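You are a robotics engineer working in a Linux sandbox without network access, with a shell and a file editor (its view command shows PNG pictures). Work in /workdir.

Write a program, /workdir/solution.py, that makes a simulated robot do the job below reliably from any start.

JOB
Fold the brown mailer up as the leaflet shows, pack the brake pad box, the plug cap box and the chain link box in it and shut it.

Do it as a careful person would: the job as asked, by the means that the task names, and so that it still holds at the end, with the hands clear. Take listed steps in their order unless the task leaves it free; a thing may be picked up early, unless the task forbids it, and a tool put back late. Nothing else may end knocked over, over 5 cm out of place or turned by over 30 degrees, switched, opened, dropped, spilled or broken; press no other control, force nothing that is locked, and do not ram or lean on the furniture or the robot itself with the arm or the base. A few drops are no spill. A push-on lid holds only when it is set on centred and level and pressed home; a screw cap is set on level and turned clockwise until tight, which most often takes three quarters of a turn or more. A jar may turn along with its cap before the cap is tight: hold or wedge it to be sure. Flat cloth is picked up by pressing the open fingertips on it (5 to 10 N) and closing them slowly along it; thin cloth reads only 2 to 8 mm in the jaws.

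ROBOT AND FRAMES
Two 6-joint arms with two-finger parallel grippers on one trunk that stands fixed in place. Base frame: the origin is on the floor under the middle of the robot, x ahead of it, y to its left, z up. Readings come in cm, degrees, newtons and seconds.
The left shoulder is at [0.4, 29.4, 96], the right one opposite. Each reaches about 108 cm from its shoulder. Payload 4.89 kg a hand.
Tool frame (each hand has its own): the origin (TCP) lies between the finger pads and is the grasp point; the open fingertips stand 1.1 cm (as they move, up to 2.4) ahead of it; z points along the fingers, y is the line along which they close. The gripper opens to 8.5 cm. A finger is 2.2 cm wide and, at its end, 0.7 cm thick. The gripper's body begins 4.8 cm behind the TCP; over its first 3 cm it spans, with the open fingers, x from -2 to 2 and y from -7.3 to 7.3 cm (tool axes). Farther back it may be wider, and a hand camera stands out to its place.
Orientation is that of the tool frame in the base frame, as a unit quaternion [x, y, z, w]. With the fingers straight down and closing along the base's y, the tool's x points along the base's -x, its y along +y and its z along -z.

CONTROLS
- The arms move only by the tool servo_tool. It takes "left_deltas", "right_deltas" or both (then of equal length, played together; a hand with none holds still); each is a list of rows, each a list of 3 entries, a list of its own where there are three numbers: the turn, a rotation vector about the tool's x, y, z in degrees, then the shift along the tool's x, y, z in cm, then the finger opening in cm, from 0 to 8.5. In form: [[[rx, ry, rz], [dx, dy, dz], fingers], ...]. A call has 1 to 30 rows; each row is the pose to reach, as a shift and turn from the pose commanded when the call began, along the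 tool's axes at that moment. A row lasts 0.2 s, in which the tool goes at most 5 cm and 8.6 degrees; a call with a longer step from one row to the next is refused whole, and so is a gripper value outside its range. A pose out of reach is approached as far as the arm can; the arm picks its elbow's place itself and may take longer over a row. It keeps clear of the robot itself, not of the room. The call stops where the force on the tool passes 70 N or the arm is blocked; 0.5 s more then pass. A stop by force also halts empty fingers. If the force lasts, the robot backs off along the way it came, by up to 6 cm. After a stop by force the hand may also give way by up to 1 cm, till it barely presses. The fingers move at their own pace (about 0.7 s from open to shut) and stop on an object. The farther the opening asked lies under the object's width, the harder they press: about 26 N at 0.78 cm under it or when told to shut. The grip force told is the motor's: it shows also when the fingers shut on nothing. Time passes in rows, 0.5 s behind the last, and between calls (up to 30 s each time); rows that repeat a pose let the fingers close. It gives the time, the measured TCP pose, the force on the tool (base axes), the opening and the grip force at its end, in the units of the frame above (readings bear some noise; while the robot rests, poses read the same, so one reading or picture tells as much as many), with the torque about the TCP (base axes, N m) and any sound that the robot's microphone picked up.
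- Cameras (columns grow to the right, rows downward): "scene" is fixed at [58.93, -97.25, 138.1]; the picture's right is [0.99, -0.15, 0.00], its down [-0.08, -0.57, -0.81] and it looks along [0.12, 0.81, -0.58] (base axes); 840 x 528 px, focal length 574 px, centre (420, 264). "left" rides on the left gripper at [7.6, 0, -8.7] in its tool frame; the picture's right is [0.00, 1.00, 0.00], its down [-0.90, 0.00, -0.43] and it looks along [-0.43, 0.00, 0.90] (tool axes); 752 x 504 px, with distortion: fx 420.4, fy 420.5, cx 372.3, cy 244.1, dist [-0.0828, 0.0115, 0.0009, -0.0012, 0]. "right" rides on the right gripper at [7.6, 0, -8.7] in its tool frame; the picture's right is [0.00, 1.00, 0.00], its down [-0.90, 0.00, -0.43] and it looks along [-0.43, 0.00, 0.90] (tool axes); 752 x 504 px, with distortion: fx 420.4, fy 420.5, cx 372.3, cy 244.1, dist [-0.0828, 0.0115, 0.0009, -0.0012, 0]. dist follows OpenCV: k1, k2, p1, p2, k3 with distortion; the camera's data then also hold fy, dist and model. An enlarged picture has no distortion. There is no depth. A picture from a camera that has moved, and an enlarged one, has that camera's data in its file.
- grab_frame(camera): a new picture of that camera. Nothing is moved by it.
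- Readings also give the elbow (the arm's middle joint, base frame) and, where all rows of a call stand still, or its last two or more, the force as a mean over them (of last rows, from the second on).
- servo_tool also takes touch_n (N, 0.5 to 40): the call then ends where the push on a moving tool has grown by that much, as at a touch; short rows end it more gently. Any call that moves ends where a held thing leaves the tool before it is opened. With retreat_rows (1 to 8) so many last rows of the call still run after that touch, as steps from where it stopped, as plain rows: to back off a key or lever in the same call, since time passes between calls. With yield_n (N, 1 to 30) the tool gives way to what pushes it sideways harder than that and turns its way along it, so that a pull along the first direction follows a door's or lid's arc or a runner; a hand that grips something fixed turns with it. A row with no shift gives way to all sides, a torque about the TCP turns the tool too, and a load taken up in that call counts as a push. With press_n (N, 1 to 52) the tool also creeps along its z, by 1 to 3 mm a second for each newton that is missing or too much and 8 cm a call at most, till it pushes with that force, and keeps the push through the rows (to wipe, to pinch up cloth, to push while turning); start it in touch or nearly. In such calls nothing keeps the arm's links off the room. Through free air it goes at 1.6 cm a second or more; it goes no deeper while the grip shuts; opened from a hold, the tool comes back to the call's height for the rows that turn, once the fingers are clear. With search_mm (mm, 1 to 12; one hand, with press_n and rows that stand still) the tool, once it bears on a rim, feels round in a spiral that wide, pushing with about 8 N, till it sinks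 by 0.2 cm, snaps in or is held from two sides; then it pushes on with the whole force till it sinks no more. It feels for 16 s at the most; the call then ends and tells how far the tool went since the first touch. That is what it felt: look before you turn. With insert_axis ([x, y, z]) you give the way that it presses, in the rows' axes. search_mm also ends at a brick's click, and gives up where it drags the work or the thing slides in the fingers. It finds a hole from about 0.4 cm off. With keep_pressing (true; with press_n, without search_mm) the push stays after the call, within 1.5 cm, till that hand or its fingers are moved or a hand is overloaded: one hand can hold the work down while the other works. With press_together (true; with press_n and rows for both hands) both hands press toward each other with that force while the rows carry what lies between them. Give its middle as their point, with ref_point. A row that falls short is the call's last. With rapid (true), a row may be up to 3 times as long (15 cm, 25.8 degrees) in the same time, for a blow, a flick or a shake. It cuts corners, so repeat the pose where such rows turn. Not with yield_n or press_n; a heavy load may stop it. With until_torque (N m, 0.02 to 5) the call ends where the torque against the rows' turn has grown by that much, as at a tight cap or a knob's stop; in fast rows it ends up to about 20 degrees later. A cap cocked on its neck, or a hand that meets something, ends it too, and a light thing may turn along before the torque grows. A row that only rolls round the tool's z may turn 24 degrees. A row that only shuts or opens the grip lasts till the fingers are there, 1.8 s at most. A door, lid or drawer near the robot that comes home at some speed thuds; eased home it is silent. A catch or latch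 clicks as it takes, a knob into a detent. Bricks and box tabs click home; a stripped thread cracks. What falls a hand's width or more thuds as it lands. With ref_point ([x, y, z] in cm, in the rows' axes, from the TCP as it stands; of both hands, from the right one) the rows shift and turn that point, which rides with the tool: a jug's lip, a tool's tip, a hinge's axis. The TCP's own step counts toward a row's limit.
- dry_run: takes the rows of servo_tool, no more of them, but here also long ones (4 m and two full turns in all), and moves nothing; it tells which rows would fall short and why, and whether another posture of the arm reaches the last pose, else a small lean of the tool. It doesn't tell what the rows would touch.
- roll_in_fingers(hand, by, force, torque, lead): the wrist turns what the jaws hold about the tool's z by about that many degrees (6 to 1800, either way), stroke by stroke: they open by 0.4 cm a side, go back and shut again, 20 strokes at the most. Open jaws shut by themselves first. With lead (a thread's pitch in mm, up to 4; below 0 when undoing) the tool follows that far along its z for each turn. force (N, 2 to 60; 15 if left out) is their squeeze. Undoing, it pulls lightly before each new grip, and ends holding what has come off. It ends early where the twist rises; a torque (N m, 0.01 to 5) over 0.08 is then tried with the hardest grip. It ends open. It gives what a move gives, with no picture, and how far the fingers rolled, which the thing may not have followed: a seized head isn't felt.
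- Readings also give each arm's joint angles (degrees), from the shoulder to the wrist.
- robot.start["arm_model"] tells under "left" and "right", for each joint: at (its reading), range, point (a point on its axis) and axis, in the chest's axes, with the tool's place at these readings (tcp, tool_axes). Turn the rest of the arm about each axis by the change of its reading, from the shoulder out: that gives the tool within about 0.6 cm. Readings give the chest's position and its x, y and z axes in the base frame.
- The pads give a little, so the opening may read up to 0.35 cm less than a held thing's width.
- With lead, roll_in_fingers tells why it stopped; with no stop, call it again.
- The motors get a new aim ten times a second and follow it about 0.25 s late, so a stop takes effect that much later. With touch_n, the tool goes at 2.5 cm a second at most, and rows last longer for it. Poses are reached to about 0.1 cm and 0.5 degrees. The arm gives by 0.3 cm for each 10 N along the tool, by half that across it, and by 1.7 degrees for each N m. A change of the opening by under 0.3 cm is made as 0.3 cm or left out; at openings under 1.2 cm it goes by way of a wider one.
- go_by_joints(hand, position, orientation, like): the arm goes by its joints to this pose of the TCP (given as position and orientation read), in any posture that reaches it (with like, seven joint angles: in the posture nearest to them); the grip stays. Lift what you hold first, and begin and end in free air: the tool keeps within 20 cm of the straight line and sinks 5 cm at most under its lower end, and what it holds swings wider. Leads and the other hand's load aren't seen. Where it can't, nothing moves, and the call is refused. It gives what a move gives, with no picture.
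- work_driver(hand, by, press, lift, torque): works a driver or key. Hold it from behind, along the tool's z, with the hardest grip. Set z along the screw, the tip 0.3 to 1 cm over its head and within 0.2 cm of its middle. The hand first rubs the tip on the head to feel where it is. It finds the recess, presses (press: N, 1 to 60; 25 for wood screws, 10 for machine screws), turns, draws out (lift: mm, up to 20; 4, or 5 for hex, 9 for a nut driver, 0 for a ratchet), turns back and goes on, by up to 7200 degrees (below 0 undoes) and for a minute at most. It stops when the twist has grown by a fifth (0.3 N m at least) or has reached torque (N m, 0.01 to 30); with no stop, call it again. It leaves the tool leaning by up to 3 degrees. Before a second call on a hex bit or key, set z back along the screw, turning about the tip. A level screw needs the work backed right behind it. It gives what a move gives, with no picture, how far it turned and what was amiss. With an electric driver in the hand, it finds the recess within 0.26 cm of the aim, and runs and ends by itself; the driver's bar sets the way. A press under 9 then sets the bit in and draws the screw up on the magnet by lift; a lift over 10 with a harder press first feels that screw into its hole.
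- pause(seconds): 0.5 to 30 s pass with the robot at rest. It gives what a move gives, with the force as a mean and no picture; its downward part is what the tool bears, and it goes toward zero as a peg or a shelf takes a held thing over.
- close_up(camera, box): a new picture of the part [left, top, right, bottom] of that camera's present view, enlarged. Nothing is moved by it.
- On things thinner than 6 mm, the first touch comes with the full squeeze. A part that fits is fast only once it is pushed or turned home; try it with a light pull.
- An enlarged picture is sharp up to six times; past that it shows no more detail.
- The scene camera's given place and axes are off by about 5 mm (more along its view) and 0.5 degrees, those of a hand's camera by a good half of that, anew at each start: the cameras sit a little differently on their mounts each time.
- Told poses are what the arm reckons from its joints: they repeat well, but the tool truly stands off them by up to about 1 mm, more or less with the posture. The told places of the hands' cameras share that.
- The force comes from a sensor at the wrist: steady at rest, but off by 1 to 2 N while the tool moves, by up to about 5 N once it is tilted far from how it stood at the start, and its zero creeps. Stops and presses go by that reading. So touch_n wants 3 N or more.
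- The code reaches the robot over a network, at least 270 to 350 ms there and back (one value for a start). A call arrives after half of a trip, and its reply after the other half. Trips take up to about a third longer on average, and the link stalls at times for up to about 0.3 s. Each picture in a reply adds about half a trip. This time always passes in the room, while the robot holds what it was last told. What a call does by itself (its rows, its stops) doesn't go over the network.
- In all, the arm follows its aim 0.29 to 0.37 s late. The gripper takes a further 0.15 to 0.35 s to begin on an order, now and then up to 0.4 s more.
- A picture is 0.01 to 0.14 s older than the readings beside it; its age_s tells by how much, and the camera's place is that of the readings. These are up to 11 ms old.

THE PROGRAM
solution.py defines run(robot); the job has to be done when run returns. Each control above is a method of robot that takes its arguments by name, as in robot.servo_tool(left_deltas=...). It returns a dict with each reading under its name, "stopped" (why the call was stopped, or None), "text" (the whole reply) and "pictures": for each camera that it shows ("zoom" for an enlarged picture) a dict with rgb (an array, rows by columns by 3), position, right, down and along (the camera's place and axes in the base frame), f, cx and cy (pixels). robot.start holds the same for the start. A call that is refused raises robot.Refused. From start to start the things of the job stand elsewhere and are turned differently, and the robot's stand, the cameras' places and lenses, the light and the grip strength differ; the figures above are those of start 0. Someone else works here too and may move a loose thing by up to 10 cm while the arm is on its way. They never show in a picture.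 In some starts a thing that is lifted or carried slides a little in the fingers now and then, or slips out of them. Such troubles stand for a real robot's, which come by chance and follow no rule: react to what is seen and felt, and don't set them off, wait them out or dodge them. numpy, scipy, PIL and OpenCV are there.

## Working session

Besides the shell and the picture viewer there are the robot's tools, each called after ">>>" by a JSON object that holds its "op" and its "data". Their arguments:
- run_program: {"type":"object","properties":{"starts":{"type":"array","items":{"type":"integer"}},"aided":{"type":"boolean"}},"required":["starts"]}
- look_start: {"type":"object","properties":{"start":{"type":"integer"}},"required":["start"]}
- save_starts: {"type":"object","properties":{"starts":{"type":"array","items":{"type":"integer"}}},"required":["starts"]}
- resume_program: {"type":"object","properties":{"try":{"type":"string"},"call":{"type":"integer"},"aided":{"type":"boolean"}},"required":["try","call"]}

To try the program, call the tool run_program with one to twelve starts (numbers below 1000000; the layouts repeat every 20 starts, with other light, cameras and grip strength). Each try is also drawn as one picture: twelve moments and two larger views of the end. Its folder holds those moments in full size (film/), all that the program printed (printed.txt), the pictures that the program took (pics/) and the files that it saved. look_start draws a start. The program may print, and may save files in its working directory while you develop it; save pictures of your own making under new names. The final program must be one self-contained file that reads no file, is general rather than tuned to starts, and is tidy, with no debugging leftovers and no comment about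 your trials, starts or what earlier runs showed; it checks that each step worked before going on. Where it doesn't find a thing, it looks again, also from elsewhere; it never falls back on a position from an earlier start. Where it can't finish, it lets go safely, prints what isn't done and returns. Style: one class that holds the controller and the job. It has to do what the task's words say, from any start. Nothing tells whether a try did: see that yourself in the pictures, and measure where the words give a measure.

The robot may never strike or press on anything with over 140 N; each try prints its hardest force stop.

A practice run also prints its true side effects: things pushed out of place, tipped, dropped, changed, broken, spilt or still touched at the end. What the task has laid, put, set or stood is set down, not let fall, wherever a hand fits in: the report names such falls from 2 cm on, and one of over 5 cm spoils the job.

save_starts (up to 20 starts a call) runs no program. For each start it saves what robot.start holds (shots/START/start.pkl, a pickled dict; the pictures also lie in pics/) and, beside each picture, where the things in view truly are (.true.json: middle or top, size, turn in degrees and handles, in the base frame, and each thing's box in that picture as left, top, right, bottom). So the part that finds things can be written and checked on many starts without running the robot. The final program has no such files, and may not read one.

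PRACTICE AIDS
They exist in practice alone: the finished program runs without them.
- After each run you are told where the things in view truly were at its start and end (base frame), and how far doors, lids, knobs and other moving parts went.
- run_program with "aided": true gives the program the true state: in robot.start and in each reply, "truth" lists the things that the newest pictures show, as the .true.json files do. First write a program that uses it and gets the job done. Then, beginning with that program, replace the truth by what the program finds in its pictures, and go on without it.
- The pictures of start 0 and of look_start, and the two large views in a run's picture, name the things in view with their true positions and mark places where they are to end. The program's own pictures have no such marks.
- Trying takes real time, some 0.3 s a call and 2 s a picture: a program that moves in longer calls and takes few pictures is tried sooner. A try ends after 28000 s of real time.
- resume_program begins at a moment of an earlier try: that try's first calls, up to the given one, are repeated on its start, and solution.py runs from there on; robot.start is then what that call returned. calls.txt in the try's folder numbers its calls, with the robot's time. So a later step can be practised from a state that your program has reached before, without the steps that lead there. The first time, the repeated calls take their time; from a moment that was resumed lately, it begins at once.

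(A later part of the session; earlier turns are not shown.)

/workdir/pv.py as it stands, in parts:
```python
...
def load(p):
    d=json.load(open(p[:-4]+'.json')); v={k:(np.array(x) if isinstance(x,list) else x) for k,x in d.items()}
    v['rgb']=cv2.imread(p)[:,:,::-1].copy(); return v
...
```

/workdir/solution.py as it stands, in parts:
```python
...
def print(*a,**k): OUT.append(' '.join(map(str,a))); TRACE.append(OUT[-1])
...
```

```bash
cd /workdir && cat dev.py mk.sh mk2.sh full.py sum.sh ed.py; diff core.py core_v5.py && echo same
```

```text
np.set_printoptions(precision=2, suppress=True, linewidth=200)
import sys,pickle,base64,zlib,traceback,builtins
OUT=[]; TRACE=[]
def print(*a,**k): OUT.append(' '.join(map(str,a))); TRACE.append(OUT[-1])
SHORT = {'front wall':'F','back wall':'B','lid':'Lid','tuck flap':'Tuck'}
for s_,n_ in (('left','l'),('right','r')):
    for a_,b_ in (('front ear','FE'),('back ear','BE'),('outer wall','O'),('wall top','T'),('inner wall','I'),('lid wing','W')):
        SHORT[s_+' '+a_]=n_+b_
class Dev(Packer):
    def truth(self, cams=('scene',)):
        T={}
        for cam in cams:
            r=self.robot.grab_frame(camera=cam)
            if cam=='scene': self.scene_=r['pictures']['scene']
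            for t in r.get('truth',[]): T[t['name'].replace('brown mailer ','')]=t
        self.T=T; return T
    def true_pose(self,T):
        t=T['brown mailer']; a=t['yaw']
        if 'left outer wall' in T and 'right outer wall' in T:
            v=np.array(T['right outer wall']['pivot'])-T['left outer wall']['pivot']; a=np.degrees(np.arctan2(v[1],v[0]))
        return t['centre'][0],t['centre'][1],a
    def cheat(self,cams=('scene',)):
        T=self.truth(cams); p=self.true_pose(T); self.report('cheat',T); self.place(*p)
    def report(self,tag,T):
        s=' '.join(f"{SHORT[n]}={t['now']:.0f}" for n,t in sorted(T.items()) if 'now' in t and abs(t['now'])>1.5)
        d=''
        if 'brown mailer' in T:
            p=self.true_pose(T); d=f"pose {np.array(p)} tilt {T['brown mailer']['tilt']}"
            if self.origin is not None: d+=f" off {(self.axes.T@(np.array([p[0],p[1],74])-self.origin))[:2]} {wrap(p[2]-self.yaw):.1f}"
        if tag.startswith('pack'): d+=''.join(f" {n[:5]}{self.axes.T@(np.array(T[n]['centre'])-self.origin)}{wrap(T[n].get('yaw',0)-self.yaw-90,180):.0f}" for n in BOXES if n in T and tag[5:9]==n[:4])
        print(f'  [{tag}] #{self.n}',s,d)
    def ang(self,tag='',cams=('scene',)): self.report(tag,self.truth(cams))
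    def show(self,tag,*hs):
        A=self.axes if self.axes is not None else np.eye(3)
        print(tag,f'#{self.n}',*[f"| {h[0]} tip{A.T@(self.pose(h)[0]+self.pose(h)[1][:,2]*tip_ahead(min(8.5,self.state[h+'_opening']))-self.origin)} e{A.T@(self.pose(h)[0]-self.aim[h][0])} F{(A.T@self.force(h)).round(1)} g{self.state[h+'_opening']}" for h in hs or HANDS])
    def call(self,control,**a):
        r=super().call(control,**a)
        f=sys._getframe(1); names=[]
        while f and len(names)<2:
            if f.f_code.co_name not in ('call','move','_move','approach','shift','w'): names.append(f.f_code.co_name)
            f=f.f_back
        A=self.axes if self.axes is not None else np.eye(3)
        TRACE.append(f"{self.n} {names[0]} "+' '.join(f"|{h[0]} F{(A.T@self.force(h)).round(1)} e{(A.T@(self.pose(h)[0]-self.aim[h][0])).round(1) if 0 else ''} g{r[h+'_opening']}" for h in HANDS if h+'_deltas' in a))
        for l in r['text'].split('\n'):
            if 'out of reach' in l or not any(l.startswith(k) for k in ('left','right','time_s','chest')):
                if 'as was asked' not in l and 'stops so far' not in l and l.strip(): (TRACE.append if 'left the tool' in l and names[0] not in('carry','pick','set_down') else print)(f'   >> {self.n} {names[0]} {l[:150]}')
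        return r
    def trace(self,zoom=None,half=110,hands=()):
        mv=self.move
        def m(paths,*a,**k):
            r=mv(paths,*a,**k); self.show('m',*hands)
            if zoom is not None: self.zoom(zoom,half)
            return r
        self.move=m
    def zoom(self,p,half=70):
        P=self.scene_ if hasattr(self,'scene_') else self.robot.grab_frame(camera='scene')['pictures']['scene']; self.scene_=P
        d=self.origin+self.axes@np.array(p,float)-P['position']; u=P['cx']+P['f']*(d@P['right'])/(d@P['along']); v=P['cy']+P['f']*(d@P['down'])/(d@P['along'])
        u=np.clip(u,half*1.6,840-half*1.6); v=np.clip(v,half,528-half)
        r=self.robot.close_up(camera='scene',box=[int(u-half*1.59),int(v-half),int(u+half*1.59),int(v+half)])
        self.report('zoom',{t['name'].replace('brown mailer ',''):t for t in r['truth']})
    @property
    def n(self): return self.robot.n
class Counted:
    def __init__(s,r,n=0): s.r=r; s.n=n; s.start=r.start; s.Refused=r.Refused
    def __getattr__(s,k):
        f=getattr(s.r,k)
        def g(**a):
            s.n+=1; return f(**a)
        return g
LOG={}
def snap(c): LOG[c.n]=zlib.compress(pickle.dumps({k:v for k,v in c.__dict__.items() if k not in('robot','state','T','scene_') and not callable(v)}))
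_mv=Packer.move
def _move(self,*a,**k):
    snap(self); r=_mv(self,*a,**k); snap(self); return r
Packer.move=_move
def watch(c,names,show=False):
    for n in names.split():
        def mk(f,n):
            def w(*a,**k):
                r=f(*a,**k); tag=n+' '+' '.join(str(x)[:5] for x in a if isinstance(x,(str,int)))
                if show: (TRACE.append if n in('spot_box','find_box','find_blank') and r is not None else print)(f'   {tag} {c.n} {np.round(r*1.0,2) if r is not None else r}')
                else: c.ang(tag)
                return r
            return w
        setattr(c,n,mk(getattr(c,n),n))
def run(robot):
    RESUME=min(RESUMES,key=lambda r:abs(r[2]-robot.start['time_s'])) if RESUMES else None
    c=Dev(Counted(robot,RESUME[0] if RESUME else 0))
    if RESUME: c.__dict__.update(pickle.loads(zlib.decompress(base64.b64decode(RESUME[1])))); snap(c)
    try: go(c)
    except Exception: print(traceback.format_exc()[-600:]); builtins.print(OUT[-1][-150:])
    pickle.dump(LOG,open('state.pkl','wb')); open('log.txt','w').write('\n'.join(OUT)+'\n'); open('trace.txt','w').write('\n'.join(TRACE)+'\n')
#!/bin/bash
# mk.sh [try call]... <<< 'def go(c): ...'
R=$(python3 - "$@" <<'P'
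import pickle,glob,base64,sys
a=sys.argv[1:]; out=[]
for t,c in zip(a[::2],map(int,a[1::2])):
    d=glob.glob(f'runs/{t}*')[0]; L=pickle.load(open(d+'/state.pkl','rb')); n=max(k for k in L if k<=c)
    T=[float(l.split()[1]) for l in open(d+'/calls.txt') if l.split() and l.split()[0]==str(c)][0]
    out.append((c,base64.b64encode(L[n]),T))
print(out)
P
)
(cat core.py dev.py; echo "RESUMES=$R"; cat -) > solution.py; python3 -m py_compile solution.py
#!/bin/bash
# dev build for resumes of 045_start212 at call 247 (right hand at its look pose)
(cat core.py dev.py; cat <<'P'
RESUMES=[]
def setup(c):
    p,R=c.pose('right'); out=unit(R[:,0]*[1,1,0]); t=p+R@(CAMERA+CAMERA_AXIS*42)-out*5-Z*4
    c.table_z=t[2]; c.place(t[0],t[1],np.degrees(np.arctan2(out[1],out[0]))); c.edge=t[0]-8
    print('origin',c.origin,c.yaw)
P
cat -) > solution.py; python3 -m py_compile solution.py
def go(c):
    watch(c,'shove fold_front_wall fold_walls roll_side_wall pack fold_tuck back_up shut_lid')
    watch(c,'find_blank find_box find_tray mismatch folded spot_box',True)
    f=c.follow_slide
    def g(h,v):
        global fit
        F=fit
        def ff(*a):
            r=F(*a); print('   slide',r); return r
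        fit=ff; f(h,v); fit=F
    c.follow_slide=g
    c.run()
#!/bin/bash
# compact log of the last $1 runs
for d in $(ls -d runs/* | tail -$1); do echo "== $d"; sed -E 's/ pose \[[^]]*\]//; s/ tilt 0//; s/  +/ /g; s/\[ /[/g; s/ \]/]/g; s/ lT=8[12]//; s/ rT=8[12]//; s/ [lr](FE|BE|O)=(88|89|90)//g; s/ [lr]I=(98|99|100)//g; s/folded/fo/; s/mismatch/mm/; s/roll_side_wall/roll/; s/find_tray/tray/' $d/log.txt | tr '\n' ';' | fold -w 2000; echo; done
s=open('/workdir/core.py').read()
def rep(a,b):
    global s
    assert s.count(a)==1,(s.count(a),a); s=s.replace(a,b)
def between(a,b,new):
    global s
    i=s.index(a); j=s.index(b,i) if b else len(s); s=s[:i]+new+s[j:]
def done(): open('/workdir/core.py','w').write(s)
same
```

```bash
cd /workdir && sed -n 420,720p core.py
```

```text
    def feel_table(self):
        """Take the table's height by touching the flat blank with each hand."""
        heights = []
        self.rest(*HANDS)
        for hand in HANDS:
            spots = [self.origin + self.axes @ [x, y, 0] for x, y in ((-6, 0), (6, 0), (0, -8), (0, 16))]
            spot = min(spots, key=lambda p: np.linalg.norm(p - SHOULDER[hand]))
            self.approach({hand: [(spot + Z * (1.8 + tip_ahead(0)), tool(Z, -X), 0)]})
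            if not self.shift(hand, -Z * 3.5, speed=0.7, touch_n=4):
                raise RuntimeError("the table is not where it was seen")
            heights.append(self.pose(hand)[0][2] - tip_ahead(0) - CARD)
            self.rest(hand)
        self.table_z = np.mean(heights)

    # ---- mailer frame
    def place(self, x, y, yaw):
        self.origin, self.yaw, self.axes = np.array([x, y, self.table_z]), yaw, turn(Z, yaw)

    def at(self, tip, R, opening=0.0):
        """The pose with the middle of the fingertips at `tip`, given in the mailer's frame."""
        return (self.origin + self.axes @ (np.asarray(tip, float) - R[:, 2] * tip_ahead(opening)),
                self.axes @ R, opening)

    def on_card(self, spot, R, opening, above):
        """The pose with the fingertips that far above the flat card."""
        return self.at([*spot, CARD + above + tip_extent(R, -Z, opening)], R, opening)

    def hold(self, hand, spot, R, opening=0.0, force=25.0):
        """Press the card down on the table at `spot`; the aim allows for the way the arm gives."""
        self.approach({hand: [self.on_card(spot, R, opening, 0.8)]})
        p, R, g = self.on_card(spot, R, opening, 0)
        outward = unit((p - SHOULDER[hand]) * [1, 1, 0])
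        self.move({hand: [(p, R, g), (p - (Z + 0.22 * outward) * force * GIVE, R, g)]}, speed=3)
        if self.force(hand)[2] < force / 3:
            raise RuntimeError("the mailer could not be held down")

    def release(self, *hands):
        self.move({h: [(self.pose(h)[0], self.aim[h][1], None), (self.pose(h)[0] + Z * 1.5, self.aim[h][1], None)]
                   for h in hands}, speed=4)

    # ---- moving the small boxes
    def nearer_hand(self, name):
        return "left" if self.boxes[name][1] > 0 else "right"

    def grasp(self, hand, name):
        """The most upright grasp within reach: TCP, tool axes and the width between the jaws."""
        x, y, yaw = self.boxes[name]
        length, width, _ = BOXES[name]
        centre = np.array([x, y, self.table_z])
        home = unit((SHOULDER[hand] - centre) * [1, 1, 0])
        grasps = []
        for quarter, span in ((0, width), (90, length)):
            along, across = (v * np.sign(v @ home) for v in turn(Z, yaw + quarter).T[:2])
            for pitch, roll in product((6, 14, 22, 30, 38), (0, 8)):
                R = tool(lean(along, pitch) + across * sin(roll), along)
                p = centre + Z * (0.45 + tip_extent(R, -Z, span)) - R[:, 2] * tip_ahead(span)
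                excess = np.linalg.norm((p - R[:, 2] * WRIST - SHOULDER[hand])[:2]) - REACH
                if span < 7.8:
                    grasps.append((max(excess, 0) * 30 + pitch + 2 * roll + quarter * span / 10, p, R, span))
        return min(grasps, key=lambda grasp: grasp[0])[1:]

    def holds(self, hand, span):
        return abs(self.state[hand + "_opening"] - span) < 0.55

    def pick(self, name):
        """Look at the box from close by and lift it. Gives the hand and the width held."""
        for _ in range(8):
            hand = self.nearer_hand(name)
            p, R, span = self.grasp(hand, name)
            self.approach({hand: [(p - R[:, 2] * 9, R, min(span + 2.6, 8.5))]}, height=14)
            expected, found = self.boxes[name], self.find_box(name, [self.look(hand)])
            if found is None:
                self.boxes[name] = self.search(name, partial(self.find_box, name))
                self.rest(*HANDS)
                continue
            self.boxes[name] = found
            if np.linalg.norm((found - expected)[:2]) > 2.5:
                continue
            p, R, span = self.grasp(hand, name)
            self.move({hand: [(p - R[:, 2] * 3, R, min(span + 2.6, 8.5))]})
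            if not self.move({hand: [(p, R, None)]}, speed=2.5, touch_n=8):
                self.move({hand: [(p, R, span - 1.1)] * 7})
                if self.holds(hand, span):
                    self.shift(hand, Z * 2.8, speed=6)
                    if self.holds(hand, span):
                        self.in_hand[hand] = name, span, turn(Z, -found[2]), p - [*found[:2], self.table_z], R
                        return hand
            self.move({hand: [(*self.aim[hand], min(span + 2.6, 8.5))] * 4 + [(p - R[:, 2] * 9, R, None)]})
        raise RuntimeError(f"the {name} could not be picked up")

    def carrying(self, hand, spot, yaw):
        """The pose that has the middle of the held box's underside at `spot` and the camera towards the robot."""
        _, _, undo, offset, R = self.in_hand[hand]
        S = min((turn(Z, yaw + half) @ undo for half in (0, 180)), key=lambda S: (S @ R)[0, 0])
        return spot + S @ offset, S @ R, None

    def carry(self, hand, spots, yaw, speed=14.0):
        """Tells whether the box is still in the jaws after the move."""
        self.move({hand: [self.carrying(hand, spot, yaw) for spot in spots]}, speed=speed)
        if not self.holds(hand, self.in_hand[hand][1]):
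            del self.in_hand[hand]
        return hand in self.in_hand

    def follow_slide(self, hand, view):
        """Allow for how far the held box has slid along the jaws."""
        name, span, undo, offset, R = self.in_hand[hand]
        (p, now), along = self.pose(hand), unit(R[:, 0] * [1, 1, 0])

        def shape(slide, drop, pitch):
            points = cuboid(BOXES[name])[0] @ undo @ turn(R[:, 1], pitch).T + along * slide - Z * drop
            return [(points - offset) @ R @ now.T + p]

        (slide, _, _), cover = fit([view], [self.box_evidence(name, view)], shape, [(0, 0, 0)], (0.8, 0.4, 8))
        if cover > 0.5 and abs(slide) > 0.4:
            self.in_hand[hand] = name, span, undo, offset - along * slide, R

    def set_down(self, hand, depth):
        """Lower the held box till it rests, at most that far, and let go."""
        self.shift(hand, -Z * depth, speed=1.5, touch_n=4)
        span = self.in_hand.pop(hand)[1]
        p, R = self.aim[hand]
        self.move({hand: [(p, R, span + 0.7)] * 5 + [(p + Z * 2, R, None)]}, speed=4)
        self.shift(hand, Z * 9)

    def clear_way(self):
        """Move aside each box that lies where the blank or the hands will pass."""
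        poses = [(*self.origin[:2], self.yaw), *self.rolling_route(), (self.edge + 2, 0, -90)]
        room = clearance(footprint([p for pose in poses for p in placed(mailer(), *pose)]) | (abs(PLAN[..., 1]) < 21))
        moved = False
        for name in sorted(BOXES, key=lambda name: -abs(self.boxes[name][1])):
            covered = {n: footprint(placed(cuboid(BOXES[n]), *self.boxes[n])) for n in BOXES}
            own, hand = covered.pop(name), self.nearer_hand(name)
            stretch = np.linalg.norm(PLAN - SHOULDER[hand][:2], axis=-1)
            if room[own > 0].min() > 3 and stretch[own > 0].mean() < REACH:
                continue
            free = self.mat | (clearance(own) < 3) & self.table
            margin = np.min([room - 3.5, clearance(1 - free) - 1, clearance(sum(covered.values())) - 3], axis=0)
            margin -= np.hypot(*BOXES[name][:2]) / 2
            merit = np.minimum(margin, 1.5) - 0.03 * np.linalg.norm(PLAN - self.boxes[name][:2], axis=-1)
            best = np.where(stretch < REACH - 3, merit, -99).argmax()
            if margin.flat[best] < -1.5:
                raise RuntimeError(f"there is no room to set the {name} aside")
            spot = np.array([*PLAN.reshape(-1, 2)[best], self.table_z])
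            hand = self.pick(name)
            if self.carry(hand, [spot + Z * 2.8, spot + Z * 0.8], 0):
                self.set_down(hand, 1.3)
                self.boxes[name] = np.array([*spot[:2], 0])
            self.rest(hand)
            moved = True
        return moved

    def pack(self, name):
        def berth(height, ahead=0.0):
            return self.origin + self.axes @ [x, y - ahead, height]

        x, y, floor = BERTHS[name]
        for _ in range(5):
            hand = self.pick(name)
            gate = self.origin + self.axes @ [SIDE[hand] * 20, -1, 0]
            detour = np.array([gate[0], self.boxes[name][1], self.table_z])
            if self.carry(hand, [detour + Z * 2.8, gate + Z * 2.8, gate + Z * 8.8, berth(8.8, 1)], self.yaw + 90):
                view = self.look(hand)
                self.follow_slide(hand, view)
                self.track_tray([view])
                if self.carry(hand, [berth(8.8), berth(floor + 1.9)], self.yaw + 90, speed=8):
                    self.set_down(hand, 2.4)
            self.move({hand: [self.at([x / 2, -1, 12], tool(lean(-Y, 6), -Y), 8.5)]})
            spot = self.spot_box(name, [self.look(hand)], floor)
            self.shift(hand, self.axes @ X * SIDE[hand] * 24)
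            self.rest(hand)
            if spot is not None and all(abs(self.axes.T @ ([*spot, 0] - self.origin))[:2] < [8.5, 5.6]):
                return
            self.boxes[name] = self.search(name, partial(self.find_box, name))
            self.rest(*HANDS)
        raise RuntimeError(f"the {name} could not be packed")

    # ---- moving the flat blank
    def shove(self, corners, route, push=Y):
        """Set a fingertip into an inside corner of the flat blank on each side, and take it along the route.

        The fingers' square sides face along `push`. Tells whether the corners were where they were expected."""
        middle = turn(Z, route[len(route) // 2][2])
        cameras = {h: push * np.sign(middle @ push @ (SHOULDER[h] - self.origin)) for h in HANDS}

        def cage(h, gap, height=None):
            corner = corners[h]
            home = (self.axes.T @ (SHOULDER[h] - self.origin) - corner) * [1, 1, 0]
            inward = np.where(home * corner < 0, home, 0) - corner * 0.01
            R = tool(lean(inward, np.clip((np.linalg.norm(home) - REACH + 3) * 2.6, 0, 30)), cameras[h])
            size = np.abs(R) @ [1.1, 0.6, 0]
            tip = corner + np.sign(corner) * (gap + size)
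            if height is None:  # pressed on the table, but clear of its edge
                height = np.interp((self.origin + self.axes @ tip)[0] - self.edge, (-2.6, -1.6, 1.2, 2), (-0.4, 0.06, 0.06, -0.2))
            return self.at(tip + Z * (height + size[2]), R)

        self.approach({h: [cage(h, 1.4, 1.5)] for h in HANDS}, height=10)
        if self.mismatch([self.look(h) for h in HANDS], mailer()) > 0.1:
            return False
        self.move({h: [cage(h, 1.4), cage(h, 0.1)] for h in HANDS}, speed=2)
        engaged = all(self.pose(h)[0][2] - self.aim[h][0][2] < 0.38 for h in HANDS)
        if engaged:
            paths = {h: [] for h in HANDS}
            for pose in route:
                self.place(*pose)
                for h in HANDS:
                    paths[h].append(cage(h, 0.1))
            self.move(paths, speed=3.5)
        self.move({h: [cage(h, 0.5, 0.2), cage(h, 0.5, 2)] for h in HANDS}, speed=4)
        return engaged

    def rolling_route(self):
        """Poses that turn the lid away from the robot while little of the blank overhangs the edge."""
        def reach(yaw):
            return -np.vstack(placed(mailer(), 0, 0, yaw))[:, 0].min()

        change = wrap(-90 - self.yaw)
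        first = self.edge + reach(self.yaw) - self.origin[0]
        rise = np.clip(first, 2.0, 7.5) - first
        y = (self.origin + self.axes @ PIVOT)[1]
        route = []
        for step in range(1, int(max(abs(change) / 2 + abs(y) / 0.8, abs(rise) / 0.6)) + 2):
            yaw = self.yaw + np.sign(change) * np.clip((step - abs(y) / 0.8) * 2, 0, abs(change))
            middle, overhang = np.sign(y) * max(abs(y) - 0.8 * step, 0), first + np.clip(rise, -0.6 * step, 0.6 * step)
            route.append((self.edge + reach(yaw) - overhang, middle - (turn(Z, yaw) @ PIVOT)[1], yaw))
        return route

    def turn_blank(self):
        """Take the blank along its route as far as one hold goes; tells whether that was all the way."""
        def lasts(corner):
            """For how much of the route the hands stay uncrossed and within reach, and whether they push the side flaps."""
            count = 0
            for x, y, yaw in route:
                offset = (turn(Z, yaw) @ corner)[:2]
                stretch = max(np.linalg.norm([x, y] - SIDE[h] * offset - SHOULDER[h][:2]) for h in HANDS)
                if offset[1] < 2 or stretch > REACH + 10.5:
                    break
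                count += 1
            return count, corner[0] * corner[1] * wrap(-90 - self.yaw) < 0

        route = self.rolling_route()
        corner = max((CORNER * [i, j, 0] for i in (-1, 1) for j in (-1, 1)), key=lasts)
        count, by_flaps = lasts(corner)
        if not count:
            raise RuntimeError("the blank is out of reach")
        return self.shove({"left": corner, "right": -corner}, route[:count], Y if by_flaps else X) and count == len(route)

    def line_up(self):
        """Turn the blank and draw it forward till its front wall hangs over the table's edge."""
        for _ in range(10):
            self.survey()
            if (not self.clear_way() and self.turn_blank()
                    and self.shove({"left": CORNER * [-1, 1, 0], "right": CORNER}, [(self.edge + 2, self.origin[1], -90)])
                    and self.agrees(self.search("mailer", self.find_blank))):
                return
        raise RuntimeError("the blank could not be brought to the table's edge")

    # ---- folding
    def fold_path(self, hinge, flat, rise, keys, step=6.0):
        """Fingertip poses that push a flap round its crease.

        keys: rows of (angle, radius, offset, back, camera), blended in between."""
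        angles = [k[0] for k in keys]
        path = []
        for a in np.linspace(angles[0], angles[-1], int(abs(angles[-1] - angles[0]) / step) + 2):
            radius, offset, back, camera = (
                np.array([np.interp(a, angles, v) for v in np.array([k[i] for k in keys], float).reshape(len(keys), -1).T])
                for i in (1, 2, 3, 4))
            R = tool(back, camera)
            along, normal = flat * cos(a) + rise * sin(a), rise * cos(a) - flat * sin(a)
            tip = hinge + offset + along * radius - normal * (CARD / 2 + tip_extent(R, normal))
            path.append(self.at(tip, R))
        return path

    def tip_blank(self, hand, degrees):
        """Rock the held blank over the table's edge."""
        p, R = self.aim[hand]
        pivot = np.array([self.edge, p[1], self.table_z])
        swings = [turn(-Y, degrees * k) for k in np.linspace(0, 1, 7)[1:]]
        self.move({hand: [(pivot + S @ (p - pivot), S @ R, None) for S in swings]})

    def raise_back_wall(self):
        """Two fingers astride the table's edge tip the lid up for the other hand; tells whether their hold lasted."""
        hinge, side = np.array([0, 5.65, CARD / 2]), lean(X, 55)
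        self.hold("left", [-3, -1], tool(Z, -X), 8.5, force=20)
        self.tip_blank("left", 15)
        path = self.fold_path(hinge, Y, Z, [(12, 20, 5.5 * X, side, Z), (72, 20, 5.5 * X, side, Z)])
        p, R, g = path[0]
        self.approach({"right": [(p + self.axes @ X * 8, R, g), path[0]]})
        self.tip_blank("left", -15)
        self.move({"right": path + path[:3:-1]})
        held = self.force("left")[2] > 8
        self.release("left")
        return held

    def crease_back_wall(self):
        hinge, side, upright = np.array([0, 5.65, CARD / 2]), lean(X, 55), lean(X + Y, 18)
        self.hold("left", [-19.5, 1.8], tool(lean(-X, 12), -X), 5.0, force=30)
        path = self.fold_path(hinge, Y, Z, [(35, 20, 5.5 * X, side, Z), (108, 20, 5.5 * X, side, Z),
                                            (120, 13, 4 * X, lean(X + 0.7 * Y, 40), -X),
                                            (132, 5.3, 0 * X, upright, -X), (155, 5.3, 0 * X, upright, -X)], step=4)
```

```bash
cd /workdir && sed -n 720,1014p core.py; echo ------; diff core.py solution.py | tail -45
```

```text
                                            (132, 5.3, 0 * X, upright, -X), (155, 5.3, 0 * X, upright, -X)], step=4)
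        self.move({"right": path})
        self.insist("right")
        self.move({"right": path[:9:-1]})
        self.shift("right", self.axes @ X * 18)
        self.release("left")

    def fold_back_wall(self):
        self.line_up()
        self.rest(*HANDS)
        if not self.raise_back_wall():
            return False
        self.crease_back_wall()
        return self.folded("right", mailer(), mailer(back=85))

    def fold_front_wall(self):
        hinge, low, upright = np.array([5, -5.65, CARD / 2]), lean(-Y, 45), lean(X * 0.7 - Y, 25)
        path = self.fold_path(hinge, -Y, Z, [(-15, 5.3, 0 * X, low, -Y), (70, 5.3, 0 * X, low, -Y),
                                             (120, 5.3, 0 * X, upright, -Y), (154, 5.3, 0 * X, upright, -Y)])
        p, R, g = path[0]
        self.rest("right")
        self.approach({"right": [(p + self.axes @ [6, -3.4, 0], R, g), (p - self.axes @ Y * 3.4, R, g)]}, height=15)
        self.move({"right": path}, speed=8)
        self.insist("right")
        self.move({"right": path[:13:-1]}, speed=10)
        self.shift("right", self.axes @ [5, -5, 8])
        return self.folded("right", mailer(back=85, front=20), mailer(back=85, front=80))

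    def fold_ear(self, hand, end):
        """end: -1 for the ear of the front wall, 1 for that of the back wall."""
        out = X * SIDE[hand]
        hinge = out * 8.99 + Y * end * 5.65 + Z * 1.1
        first, last = lean(out, 52), lean(out - 0.2 * Y, 52)
        path = self.fold_path(hinge, out, -Y * end, [(-65, 5.0, 0 * X, first, -Y), (0, 4.0, 0 * X, first, -Y),
                                                     (90, 3.8, 0 * X, last, -Y), (174, 4.2, 0 * X, last, -Y)], step=9)
        p, R, g = path[0]
        self.approach({hand: [(p + self.axes @ out * 7 + Z * 1.5, R, g), path[0]]}, height=12)
        self.move({hand: path}, speed=6)
        self.move({hand: path[:14:-1]}, speed=8)
        self.shift(hand, self.axes @ (out * 8 + Z * 2))
        self.right_wall(hand, end)
        unfolded = mailer(**{**WALLS, "front_ear" if end < 0 else "back_ear": -20})[hand == "left"::2]
        return self.folded(hand, unfolded, mailer(**WALLS), azimuth=-35 * end)

    def right_wall(self, hand, end):
        """Nudge the front or back wall upright, coming from well outside it; its crease holds it there."""
        out = X * SIDE[hand]
        hinge, back = out * 7 + Y * end * 5.65 + Z * CARD / 2, lean(out + 0.15 * end * Y, 55)
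        path = self.fold_path(hinge, Y * end, Z, [(25, 9.0, 2 * out, back, -Y), (50, 4.0, 0 * X, back, -Y),
                                                  (92, 3.8, 0 * X, back, -Y)])
        p, R, g = path[0]
        outside = [(p + self.axes @ out * 9, R, g)]
        self.move({hand: outside + path[:1]})
        self.move({hand: path + path[::-1] + outside}, speed=8)

    def raise_side_wall(self, hand):
        out = X * SIDE[hand]
        hinge, low = out * 9.33 + Z * CARD / 2, lean(-Y, 45)
        path = self.fold_path(hinge, out, Z, [(-17, 11, -3.6 * Y, low, -Y), (15, 11, -3.6 * Y, low, -Y),
                                              (55, 11, -3 * Y, lean(out - Y, 45), -Y), (88, 11.2, -0.8 * Y, lean(out, 5), -Y)])
        p, R, g = path[0]
        self.approach({hand: [(p - self.axes @ Y * 6, R, g)]}, height=12)
        self.move({hand: path}, speed=10)

    def curl(self, hinge, flat, rise, R, radius, gap, depth, start=0.0):
        """One finger pushes a flap over square; then the jaws slide on, the other finger backing the panel."""
        nose = 1.1 * abs(R[:, 0] @ flat)
        path = []
        for a in np.linspace(start, 84, 13):
            clear = CARD / 2 + max(0, 0.6 * cos(a) - 0.7 * sin(a)) + nose * sin(a)
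            corner = flat * (radius * cos(a) + clear * sin(a)) + rise * (radius * sin(a) - clear * cos(a))
            path.append(self.at(hinge + corner - rise * (0.65 + gap / 2), R, gap))
        return path + [self.at(hinge - flat * d + rise * (gap / 2 - behind), R, gap)
                       for behind, d in ((0.57, 0.7), (0.22, 1.7), (0.22, depth))]

    def squeeze(self, hand, seat, rise, thickness, last):
        """Shut the jaws by steps while the backing finger stays at `seat`."""
        R = self.axes.T @ self.aim[hand][1]
        steps = [*np.arange(self.grip[hand] - 0.5, thickness, -0.45)]
        path = [self.at(seat + rise * g / 2, R, g) for g in steps for _ in range(2)]
        p, R, _ = self.at(seat + rise * thickness / 2, R, thickness)
        self.move({hand: path + [(p, R, last)] * 8})

    def roll_side_wall(self, hand):
        out = X * SIDE[hand]
        hinge = out * 9.33 - 0.8 * Y + 6.66 * Z
        path = self.curl(hinge, Z, -out, tool(Z, -Y), 4.5, 4.5, 4.85)
        self.move({hand: path[:1] * 4 + path}, speed=5)
        clicks = self.clicks
        for _ in range(3):
            self.squeeze(hand, hinge + out * 0.18 - Z * 4.85, -out, 1.0, 0.6)
            seated, R = self.aim[hand]
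            for depth in (0.9, 1.35, 1.8, 2.2):
                self.move({hand: [(seated - Z * depth, R, None)] + [(seated - Z * depth, R, 0)] * 4}, speed=1.5)
                if self.clicks >= clicks + 2:
                    self.move({hand: [(seated - Z * 0.9, R, None)]}, speed=3)
                    return
            self.move({hand: [(seated, R, None)] + [(seated, R, 2.4)] * 5}, speed=3)
        self.move({hand: path[-1:] * 4 + path[::-1]}, speed=5)
        raise RuntimeError(f"the tabs of the {hand} side wall did not click home")

    def move_box_in(self):
        self.move({h: [(self.pose(h)[0] + Z * 0.1, self.aim[h][1], None)] for h in HANDS}, speed=2)
        self.move({h: [(self.aim[h][0] + X * 6, self.aim[h][1], None)] for h in HANDS}, speed=5)
        self.place(self.origin[0] + 6, self.origin[1], self.yaw)
        self.let_go(*HANDS)

    def let_go(self, *hands, opening=2.2):
        self.move({h: [(*self.aim[h], opening)] * 4 + [(self.aim[h][0] - self.aim[h][1][:, 2] * 8, self.aim[h][1], None)]
                   for h in hands}, speed=10)

    def pinch_side_wall(self, hand):
        """Take hold of the tray where it stands now; tells whether its wall is between the fingers."""
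        spot, R = X * SIDE[hand] * 9 - Y * 2.5, tool(Z, -Y)
        self.track_tray()
        self.rest(*HANDS)
        self.approach({hand: [self.at(spot + Z * 9, R, 3.0)]}, height=20)
        if self.mismatch([self.look(hand)], mailer(**TRAY)) > 0.15:
            return False
        if not self.move({hand: [self.at(spot + Z * 3, R, 3.0)]}, speed=2.5, touch_n=8):
            self.move({hand: [self.at(spot + Z * 3, R, 1.0)[:2] + (0,)] * 8})
            if self.holds(hand, 1.0):
                return True
        self.let_go(hand, opening=3.0)
        return False

    def fold_wing(self, hand):
        out = X * SIDE[hand]
        hinge = out * 8.19 + Y * 5.8 + Z * 12.2
        path = self.curl(hinge, out, -Y, tool(lean(out, 60), Z), 4.0, 3.6, 3.0, start=-12)
        p, R, g = path[0]
        self.approach({hand: [(p + self.axes @ out * 7, R, g), path[0]]}, height=16)
        self.move({hand: path}, speed=5)
        self.squeeze(hand, hinge - out * 3.0 + Y * 0.18, -Y, 0.5, 0)
        if self.state[hand + "_opening"] > 0.55:  # lid and wing lie between the jaws
            return True
        self.leave_wing(hand)
        return False

    def leave_wing(self, hand):
        """Let the wing spring back while one finger still backs the lid."""
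        out = X * SIDE[hand]
        R, seat = self.axes.T @ self.aim[hand][1], out * 5.19 + Y * 6.2 + Z * 12.2
        path = [self.at(seat - Y * g / 2, R, g) for g in np.arange(1.3, 7.4, 0.6) for _ in range(2)]
        p, R, g = path[-1]
        self.move({hand: path + [path[-1]] * 3 + [(p + self.axes @ out * 5, R, g)]}, speed=4)
        self.shift(hand, self.axes @ out * 6)

    def fold_tuck(self, hand):
        hinge = X * SIDE[hand] * 0.8 + Y * 5.8 + Z * 17.63
        path = self.curl(hinge, Z, -Y, tool(Z, X * SIDE[hand]), 4.3, 3.9, 1.65, start=-12)
        p, R, g = path[0]
        self.approach({hand: [(p + self.axes @ X * SIDE[hand] * 14, R, g), path[0]]}, height=20)
        free = self.force(hand)
        self.move({hand: path}, speed=5)
        if np.linalg.norm(self.force(hand) - free) > 2:
            return True
        self.move({hand: path[::-1] + [(p + self.axes @ X * SIDE[hand] * 14, R, g)]}, speed=5)
        return False

    def back_up(self, hand):
        """Set a fingertip behind the back wall, so that the box cannot slide away from the push on the tuck."""
        out = X * SIDE[hand]
        R = tool(lean(out + 0.45 * Y, 52), -Y)
        tip = out * 2.5 + Y * (5.8 + tip_extent(R, -Y)) + Z * 2.8
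        self.move({hand: [self.at(tip + out * 14 + Y * 3 + Z * 6, R), self.at(tip + out * 9 + Y * 2.5, R),
                          self.at(tip + Y * 2, R)]})
        self.move({hand: [self.at(tip, R)]}, speed=2)

    def lid_pose(self, hand, angle, setback, tilt, gap):
        """The rear fingertip on the lid, `setback` behind the tuck's crease, with the lid shut by `angle`."""
        along, normal = lean(-Y, angle), lean(-Y, angle - 90)
        touch = X * SIDE[hand] * 0.8 + Y * 5.7 + Z * 6.66 + along * (10.97 - setback) + normal * CARD / 2
        return self.at(touch + lean(-Y, tilt + 90) * gap / 2, tool(lean(-Y, tilt), X * SIDE[hand]), gap)

    def shut_lid(self, hand):
        """One finger swings the lid down, the other keeps the tuck bent till it is inside the front wall."""
        path = []
        for angle in np.linspace(4, 68, 17):
            slant = angle * 36 / 68
            path.append(self.lid_pose(hand, angle, 3.9 * cos(slant - 64) / sin(64) - 0.23, angle - slant, 3.9))
        path += [self.lid_pose(hand, *key) for key in ((72, 3.4, 20, 3.9), (77, 3.2, 8, 4.4), (82, 3, 0, 4.9), (91.5, 2.8, 0, 4.9))]
        self.move({hand: path}, speed=4)
        self.shift(hand, Z * 5, speed=6)

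    def bear_on_rim(self, hand):
        """Hold the tray down by a front corner, under its half-shut lid; tells whether the fingers rest on the wall."""
        out = X * SIDE[hand]
        R = tool(lean(out, 72), Z)
        rim = out * 7.7 - Y * 4.5 + Z * (6.7 + tip_extent(R, -Z))
        self.track_tray(lid=50, wing=100, tuck=45)
        self.rest(*HANDS)
        way_in = [self.at(rim + out * aside + Z * above, R) for aside, above in ((7, 2), (3, 0.7), (0, 0.7))]
        self.approach({hand: way_in}, height=16)
        free = self.force(hand)
        self.move({hand: [self.at(rim - Z * 0.6, R)]}, speed=3)
        if self.force(hand)[2] - free[2] > 5:
            return True
        self.move({hand: way_in[::-1]}, speed=6)
        return False

    def raise_lid(self, hand):
        """Lift the half-shut lid by its tuck flap, so far that it springs back to nearly upright."""
        out = X * SIDE[hand]
        hinge, side = out * 6 + Y * 5.7 + Z * 6.66, lean(out, 60)
        path = self.fold_path(hinge, -Y, Z, [(5, 14.5, 0 * X, side, Z), (25, 13, 0 * X, side, Z), (95, 13, 0 * X, side, Z)])
        p, R, g = path[0]
        self.approach({hand: [(p + self.axes @ out * 8, R, g), path[0]]}, height=16)
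        self.move({hand: path + path[:7:-1]}, speed=10)
        self.shift(hand, self.axes @ out * 12)

    # ---- the job
    def ensure(self, what, step, *arguments):
        """Repeat a step till it tells that it has worked."""
        if not any(step(*arguments) for _ in range(3)):
            raise RuntimeError(f"could not {what}")

    def fold_walls(self):
        self.ensure("fold the back wall", self.fold_back_wall)
        self.hold("left", [-6.5, 2], tool(lean(-Y, 8), -Y), 8.5, force=42)
        self.ensure("fold the front wall", self.fold_front_wall)
        for end in (-1, 1):
            self.ensure("fold an ear", self.fold_ear, "right", end)
        self.release("left")
        self.rest("left")
        self.hold("right", [8.5, -0.4], tool(Z, -Y), 7.0, force=34)
        for end in (-1, 1):
            self.ensure("fold an ear", self.fold_ear, "left", end)

    def lock_side_walls(self):
        self.raise_side_wall("left")
        self.roll_side_wall("left")
        self.release("right")
        self.shift("right", Z * 8)
        self.raise_side_wall("right")
        self.roll_side_wall("right")
        self.move_box_in()
        self.rest(*HANDS)

    def shut(self):
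        self.ensure("hold the tray", self.pinch_side_wall, "right")
        self.ensure("fold a wing", self.fold_wing, "left")
        self.let_go("right")
        self.shift("right", self.axes @ X * 12)
        self.ensure("fold a wing", self.fold_wing, "right")
        self.leave_wing("right")
        if not self.tuck_in():
            self.ensure("shut the lid", self.tuck_in_afresh)
        self.rest("right")

    def tuck_in(self):
        """Take the lid over from the left hand and shut it; tells whether it stays shut."""
        self.ensure("fold the tuck flap", self.fold_tuck, "right")
        self.leave_wing("left")
        self.back_up("left")
        self.shut_lid("right")
        self.shift("left", self.axes @ [-12, 3, 3])
        self.rest("left")
        return self.folded("right", mailer(**{**SHUT, "lid": 60}), mailer(**SHUT))

    def tuck_in_afresh(self):
        """Open a lid whose tuck flap has stayed outside, and shut it again."""
        self.ensure("hold the tray", self.bear_on_rim, "right")
        self.raise_lid("left")
        self.ensure("take hold of the lid", self.fold_wing, "left")
        self.release("right")
        self.shift("right", self.axes @ X * 12)
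        return self.tuck_in()

    def back_off(self):
        """Set down what is held and take the hands clear."""
        for hand in list(self.in_hand):
            self.set_down(hand, 10)
        self.release(*HANDS)
        self.move({h: [(*self.aim[h], max(self.grip[h], 2.2))] * 5 for h in HANDS})
        self.move({h: [(p - R[:, 2] * 6, R, None)] for h, (p, R) in self.aim.items()}, speed=6)
        self.rest(*HANDS)

    def run(self):
        steps = {"fold the walls and their ears": self.fold_walls, "lock the side walls": self.lock_side_walls,
                 **{f"pack the {name}": partial(self.pack, name) for name in BOXES}, "shut the mailer": self.shut}
        troubles = (RuntimeError, self.robot.Refused)
        try:
            for name in list(steps):
                steps[name]()
                del steps[name]
            print("The mailer is folded, packed and shut.")
        except troubles as trouble:
            print(f"Stopped: {trouble}. Not done: {', '.join(steps)}.")
            with suppress(*troubles):
                self.back_off()


def run(robot):
    Packer(robot).run()
------
>         f=getattr(s.r,k)
>         def g(**a):
>             s.n+=1; return f(**a)
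>         return g
> LOG={}
> def snap(c): LOG[c.n]=zlib.compress(pickle.dumps({k:v for k,v in c.__dict__.items() if k not in('robot','state','T','scene_') and not callable(v)}))
> _mv=Packer.move
> def _move(self,*a,**k):
>     snap(self); r=_mv(self,*a,**k); snap(self); return r
> Packer.move=_move
> def watch(c,names,show=False):
>     for n in names.split():
>         def mk(f,n):
>             def w(*a,**k):
>                 r=f(*a,**k); tag=n+' '+' '.join(str(x)[:5] for x in a if isinstance(x,(str,int)))
>                 if show: (TRACE.append if n in('spot_box','find_box','find_blank') and r is not None else print)(f'   {tag} {c.n} {np.round(r*1.0,2) if r is not None else r}')
>                 else: c.ang(tag)
>                 return r
>             return w
>         setattr(c,n,mk(getattr(c,n),n))
> def run(robot):
>     RESUME=min(RESUMES,key=lambda r:abs(r[2]-robot.start['time_s'])) if RESUMES else None
>     c=Dev(Counted(robot,RESUME[0] if RESUME else 0))
>     if RESUME: c.__dict__.update(pickle.loads(zlib.decompress(base64.b64decode(RESUME[1])))); snap(c)
>     try: go(c)
>     except Exception: print(traceback.format_exc()[-600:]); builtins.print(OUT[-1][-150:])
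>     pickle.dump(LOG,open('state.pkl','wb')); open('log.txt','w').write('\n'.join(OUT)+'\n'); open('trace.txt','w').write('\n'.join(TRACE)+'\n')
> RESUMES=[]
> def setup(c):
>     p,R=c.pose('right'); out=unit(R[:,0]*[1,1,0]); t=p+R@(CAMERA+CAMERA_AXIS*42)-out*5-Z*4
>     c.table_z=t[2]; c.place(t[0],t[1],np.degrees(np.arctan2(out[1],out[0]))); c.edge=t[0]-8
>     print('origin',c.origin,c.yaw)
> def go(c):
>     setup(c)
>     c.bear_on_rim('right'); c.raise_lid('left'); c.fold_wing('left'); c.release('right'); c.shift('right',c.axes@X*12)
>     c.fold_tuck('right'); c.ang('tuck'); c.leave_wing('left'); c.ang('left')
>     out=-X; R=tool(lean(0.1*out-Y,48),-Y)
>     def P(x,y): return c.at(out*x+Y*y+Z*11.3,R)
>     c.move({'left':[P(17,-3),P(4.5,-3)]}); c.show('pre'); c.zoom([0,0,12],70)
>     c.move({'left':[P(4.5,2.2)]},speed=8); c.show('in'); c.zoom([0,0,12],70)
>     for x in (7.4,7.9,8.4,8.9):
>         c.move({'left':[P(x,2.2)]},speed=5); c.show(str(x)); c.ang(str(x))
>         c.move({'left':[P(4.5,2.2)]},speed=5); c.ang('   back')
>     c.zoom([0,0,12],70)
>     c.call('pause',seconds=15); c.ang('later')
```

```bash
cd /workdir && cp core.py solution.py && ls runs | tail -15 && ls runs/045_start212 && cat runs/051*/log.txt && python3 - <<'E'
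import json,glob
f=sorted(glob.glob('start0/pics/*scene*.true.json')+glob.glob('shots/0/pics/*scene*.true.json'))[0]
for t in json.load(open(f)) if isinstance(json.load(open(f)),list) else json.load(open(f)).get('things',[]):
    print(t)
E
```

```text
045_start215
045_start216
045_start217
045_start218
045_start219
045_start224
045_start231
045_start246
045_start269
046_start212
047_start212
048_start212
049_start212
050_start212
051_start212
calls.txt
film
film.png
pics
printed.txt
solution.py
origin [71.07 -0.07 73.82] -90.11459652377224
  [tuck] #18 B=89 F=90 lI=99 lW=172 lO=90 lT=80 Lid=2 rI=89 rW=97 rO=90 rT=91 Tuck=112 pose [ 71.5   -0.2  -89.39] tilt 0 off [0.13 0.43] 0.7
  [left] #22 B=89 F=90 lI=99 lW=104 lO=90 lT=80 Lid=4 rI=89 rW=97 rO=90 rT=91 Tuck=113 pose [ 71.6   -0.2  -89.08] tilt 0 off [0.13 0.53] 1.0
pre #23 | l tip[-4.64 -2.99 11.21] e[-0.12  0.02 -0.08] F[ 0.4 -1.4 -0.1] g0.0 | r tip[ 0.77  4.12 16.05] e[-0.03  0.05  0.06] F[-0.1 -1.8  2.7] g3.92
  [zoom] #24 B=89 F=90 lI=99 lW=103 lO=90 lT=80 Lid=4 rI=89 rW=97 rO=90 rT=91 Tuck=113 pose [ 71.6   -0.2  -89.08] tilt 0 off [0.13 0.53] 1.0
in #25 | l tip[-4.68  2.24 11.22] e[-0.18  0.05 -0.07] F[ 0.2 -1.9 -0.4] g0.0 | r tip[ 0.77  4.13 16.06] e[-0.03  0.06  0.07] F[ 0.6 -2.2  3. ] g3.92
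  [zoom] #26 B=89 F=90 lI=99 lW=103 lO=90 lT=80 Lid=4 rI=89 rW=97 rO=90 rT=91 Tuck=113 pose [ 71.6   -0.2  -89.08] tilt 0 off [0.13 0.53] 1.0
7.4 #27 | l tip[-7.58  2.22 11.24] e[-0.18  0.02 -0.05] F[ 0.5 -1.7 -0.5] g0.0 | r tip[ 0.77  4.12 16.05] e[-0.03  0.05  0.06] F[ 1.4 -2.   2.7] g3.92
  [7.4] #28 B=89 F=90 lI=99 lW=75 lO=90 lT=80 Lid=4 rI=89 rW=97 rO=90 rT=91 Tuck=113 pose [ 71.6   -0.2  -89.08] tilt 0 off [0.13 0.53] 1.0
  [   back] #30 B=89 F=90 lI=99 lW=84 lO=90 lT=80 Lid=4 rI=89 rW=97 rO=90 rT=91 Tuck=113 pose [ 71.6   -0.2  -89.08] tilt 0 off [0.13 0.53] 1.0
7.9 #31 | l tip[-8.06  2.28 11.27] e[-0.16  0.08 -0.02] F[ 0.8 -1.  -0.5] g0.0 | r tip[ 0.77  4.12 16.05] e[-0.03  0.05  0.06] F[ 0.9 -2.1  2.9] g3.92
  [7.9] #32 B=89 F=90 lI=99 lW=68 lO=90 lT=80 Lid=4 rI=89 rW=97 rO=90 rT=91 Tuck=113 pose [ 71.6   -0.2  -89.08] tilt 0 off [0.13 0.53] 1.0
  [   back] #34 B=89 F=90 lI=99 lW=84 lO=90 lT=80 Lid=4 rI=89 rW=97 rO=90 rT=91 Tuck=113 pose [ 71.6   -0.2  -89.08] tilt 0 off [0.13 0.53] 1.0
8.4 #35 | l tip[-8.58  2.24 11.27] e[-0.18  0.04 -0.02] F[ 0.8 -1.8  0. ] g0.0 | r tip[ 0.77  4.13 16.05] e[-0.03  0.06  0.06] F[ 1.3 -1.8  3.1] g3.92
  [8.4] #36 B=89 F=90 lI=99 lW=62 lO=90 lT=80 Lid=4 rI=89 rW=97 rO=90 rT=91 Tuck=113 pose [ 71.6   -0.2  -89.08] tilt 0 off [0.13 0.53] 1.0
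  [   back] #38 B=89 F=90 lI=99 lW=84 lO=90 lT=80 Lid=4 rI=89 rW=97 rO=90 rT=91 Tuck=113 pose [ 71.6   -0.2  -89.08] tilt 0 off [0.13 0.53] 1.0
8.9 #39 | l tip[-9.01  2.25 11.25] e[-0.11  0.06 -0.04] F[ 1.  -1.6 -0.3] g0.0 | r tip[ 0.77  4.12 16.05] e[-0.03  0.05  0.06] F[ 1.  -1.9  3. ] g3.92
  [8.9] #40 B=89 F=90 lI=99 lW=57 lO=90 lT=80 Lid=4 rI=89 rW=97 rO=90 rT=91 Tuck=113 pose [ 71.6   -0.2  -89.08] tilt 0 off [0.13 0.53] 1.0
  [   back] #42 B=89 F=90 lI=99 lW=83 lO=90 lT=80 Lid=4 rI=89 rW=97 rO=90 rT=91 Tuck=113 pose [ 71.6   -0.2  -89.08] tilt 0 off [0.13 0.53] 1.0
  [zoom] #43 B=89 F=90 lI=99 lW=83 lO=90 lT=80 Lid=4 rI=89 rW=97 rO=90 rT=91 Tuck=113 pose [ 71.6   -0.2  -89.08] tilt 0 off [0.13 0.53] 1.0
  [later] #45 B=89 F=90 lI=99 lW=83 lO=90 lT=80 Lid=4 rI=89 rW=97 rO=90 rT=91 Tuck=113 pose [ 71.7   -0.2  -89.08] tilt 0 off [0.13 0.63] 1.0
{'name': 'brown mailer', 'centre': [69.5, -22.0, 74.1], 'size': [18.6, 11.3, 0.3], 'yaw': -84.0, 'tilt': 0, 'foot_top_z': [74.0, 74.3], 'box': [371, 270, 462, 350]}
{'name': 'brake pad box', 'centre': [76.5, 21.7, 74.8], 'size': [8.8, 5.2, 1.7], 'yaw': -166.0, 'tilt': 0, 'foot_top_z': [74.0, 75.7], 'box': [396, 172, 439, 194]}
{'name': 'brown mailer inside', 'top': [69.9, -22.0, 74.3], 'size': [14.2, 8.6], 'yaw': -84.0}
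{'name': 'plug cap box', 'centre': [84.7, -41.6, 74.8], 'size': [7.6, 2.8, 1.7], 'yaw': 152.0, 'tilt': 0, 'foot_top_z': [74.0, 75.7], 'box': [507, 362, 562, 395]}
{'name': 'chain link box', 'centre': [70.9, -52.4, 74.8], 'size': [5.0, 4.0, 1.6], 'yaw': 132.0, 'tilt': 0, 'foot_top_z': [74.0, 75.6], 'box': [433, 428, 482, 475]}
{'name': 'brown mailer left inner wall', 'centre': [67.4, -2.4, 74.1], 'handles': [[67.1, 0.0, 74.1]], 'moves': 'turns', 'axis': [0.99, 0.11, 0.0], 'pivot': [67.8, -5.6, 74.1], 'now': 0.0, 'shut_open': [90.0, 0.0], 'box': [362, 233, 419, 257]}
{'name': 'brown mailer left wall top', 'centre': [67.8, -5.9, 74.1], 'moves': 'turns', 'axis': [0.99, 0.11, 0.0], 'pivot': [67.8, -6.3, 74.1], 'now': 0.0, 'shut_open': [90.0, 0.0], 'box': [366, 249, 420, 259]}
{'name': 'brown mailer left outer wall', 'centre': [68.2, -9.5, 74.1], 'moves': 'turns', 'axis': [0.99, 0.11, 0.0], 'pivot': [68.5, -12.7, 74.1], 'now': -0.0, 'shut_open': [90.0, 0.0], 'box': [364, 251, 431, 279]}
{'name': 'brown mailer left front ear', 'centre': [59.6, -11.5, 74.1], 'handles': [[59.8, -9.6, 74.1]], 'moves': 'turns', 'axis': [0.99, 0.11, 0.0], 'pivot': [59.6, -14.1, 74.1], 'now': -0.0, 'shut_open': [90.0, 0.0], 'box': [336, 265, 370, 285]}
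{'name': 'brown mailer right front ear', 'centre': [62.1, -34.4, 74.1], 'handles': [[62.7, -36.3, 74.1]], 'moves': 'turns', 'axis': [-0.99, -0.11, 0.0], 'pivot': [61.6, -31.9, 74.1], 'now': -0.0, 'shut_open': [90.0, 0.0], 'box': [354, 348, 398, 378]}
{'name': 'brown mailer right inner wall', 'centre': [71.7, -41.6, 74.1], 'handles': [[71.9, -44.0, 74.1]], 'moves': 'turns', 'axis': [-0.99, -0.11, 0.0], 'pivot': [71.3, -38.4, 74.1], 'now': 0.0, 'shut_open': [90.0, 0.0], 'box': [406, 368, 487, 415]}
{'name': 'brown mailer left back ear', 'centre': [77.0, -9.6, 74.1], 'handles': [[76.4, -7.8, 74.1]], 'moves': 'turns', 'axis': [0.99, 0.11, 0.0], 'pivot': [77.5, -12.1, 74.1], 'now': 0.0, 'shut_open': [90.0, 0.0], 'box': [426, 252, 463, 271]}
{'name': 'brown mailer right wall top', 'centre': [71.3, -38.1, 74.1], 'moves': 'turns', 'axis': [-0.99, -0.11, 0.0], 'pivot': [71.2, -37.8, 74.1], 'now': 0.0, 'shut_open': [90.0, 0.0], 'box': [405, 365, 475, 381]}
{'name': 'brown mailer right outer wall', 'centre': [70.9, -34.6, 74.1], 'moves': 'turns', 'axis': [-0.99, -0.11, 0.0], 'pivot': [70.5, -31.3, 74.1], 'now': -0.0, 'shut_open': [90.0, 0.0], 'box': [394, 336, 476, 380]}
{'name': 'brown mailer front wall', 'centre': [60.7, -23.0, 74.1], 'moves': 'turns', 'axis': [-0.11, 0.99, 0.0], 'pivot': [63.9, -22.6, 74.1], 'now': 0.0, 'shut_open': [90.0, 0.0], 'box': [337, 280, 393, 356]}
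{'name': 'brown mailer left lid wing', 'centre': [85.9, -9.6, 74.1], 'handles': [[86.8, -7.1, 74.1]], 'moves': 'turns', 'axis': [0.99, 0.11, 0.0], 'pivot': [86.0, -12.0, 74.1], 'now': 0.0, 'shut_open': [90.0, 0.0], 'box': [466, 246, 516, 268]}
```

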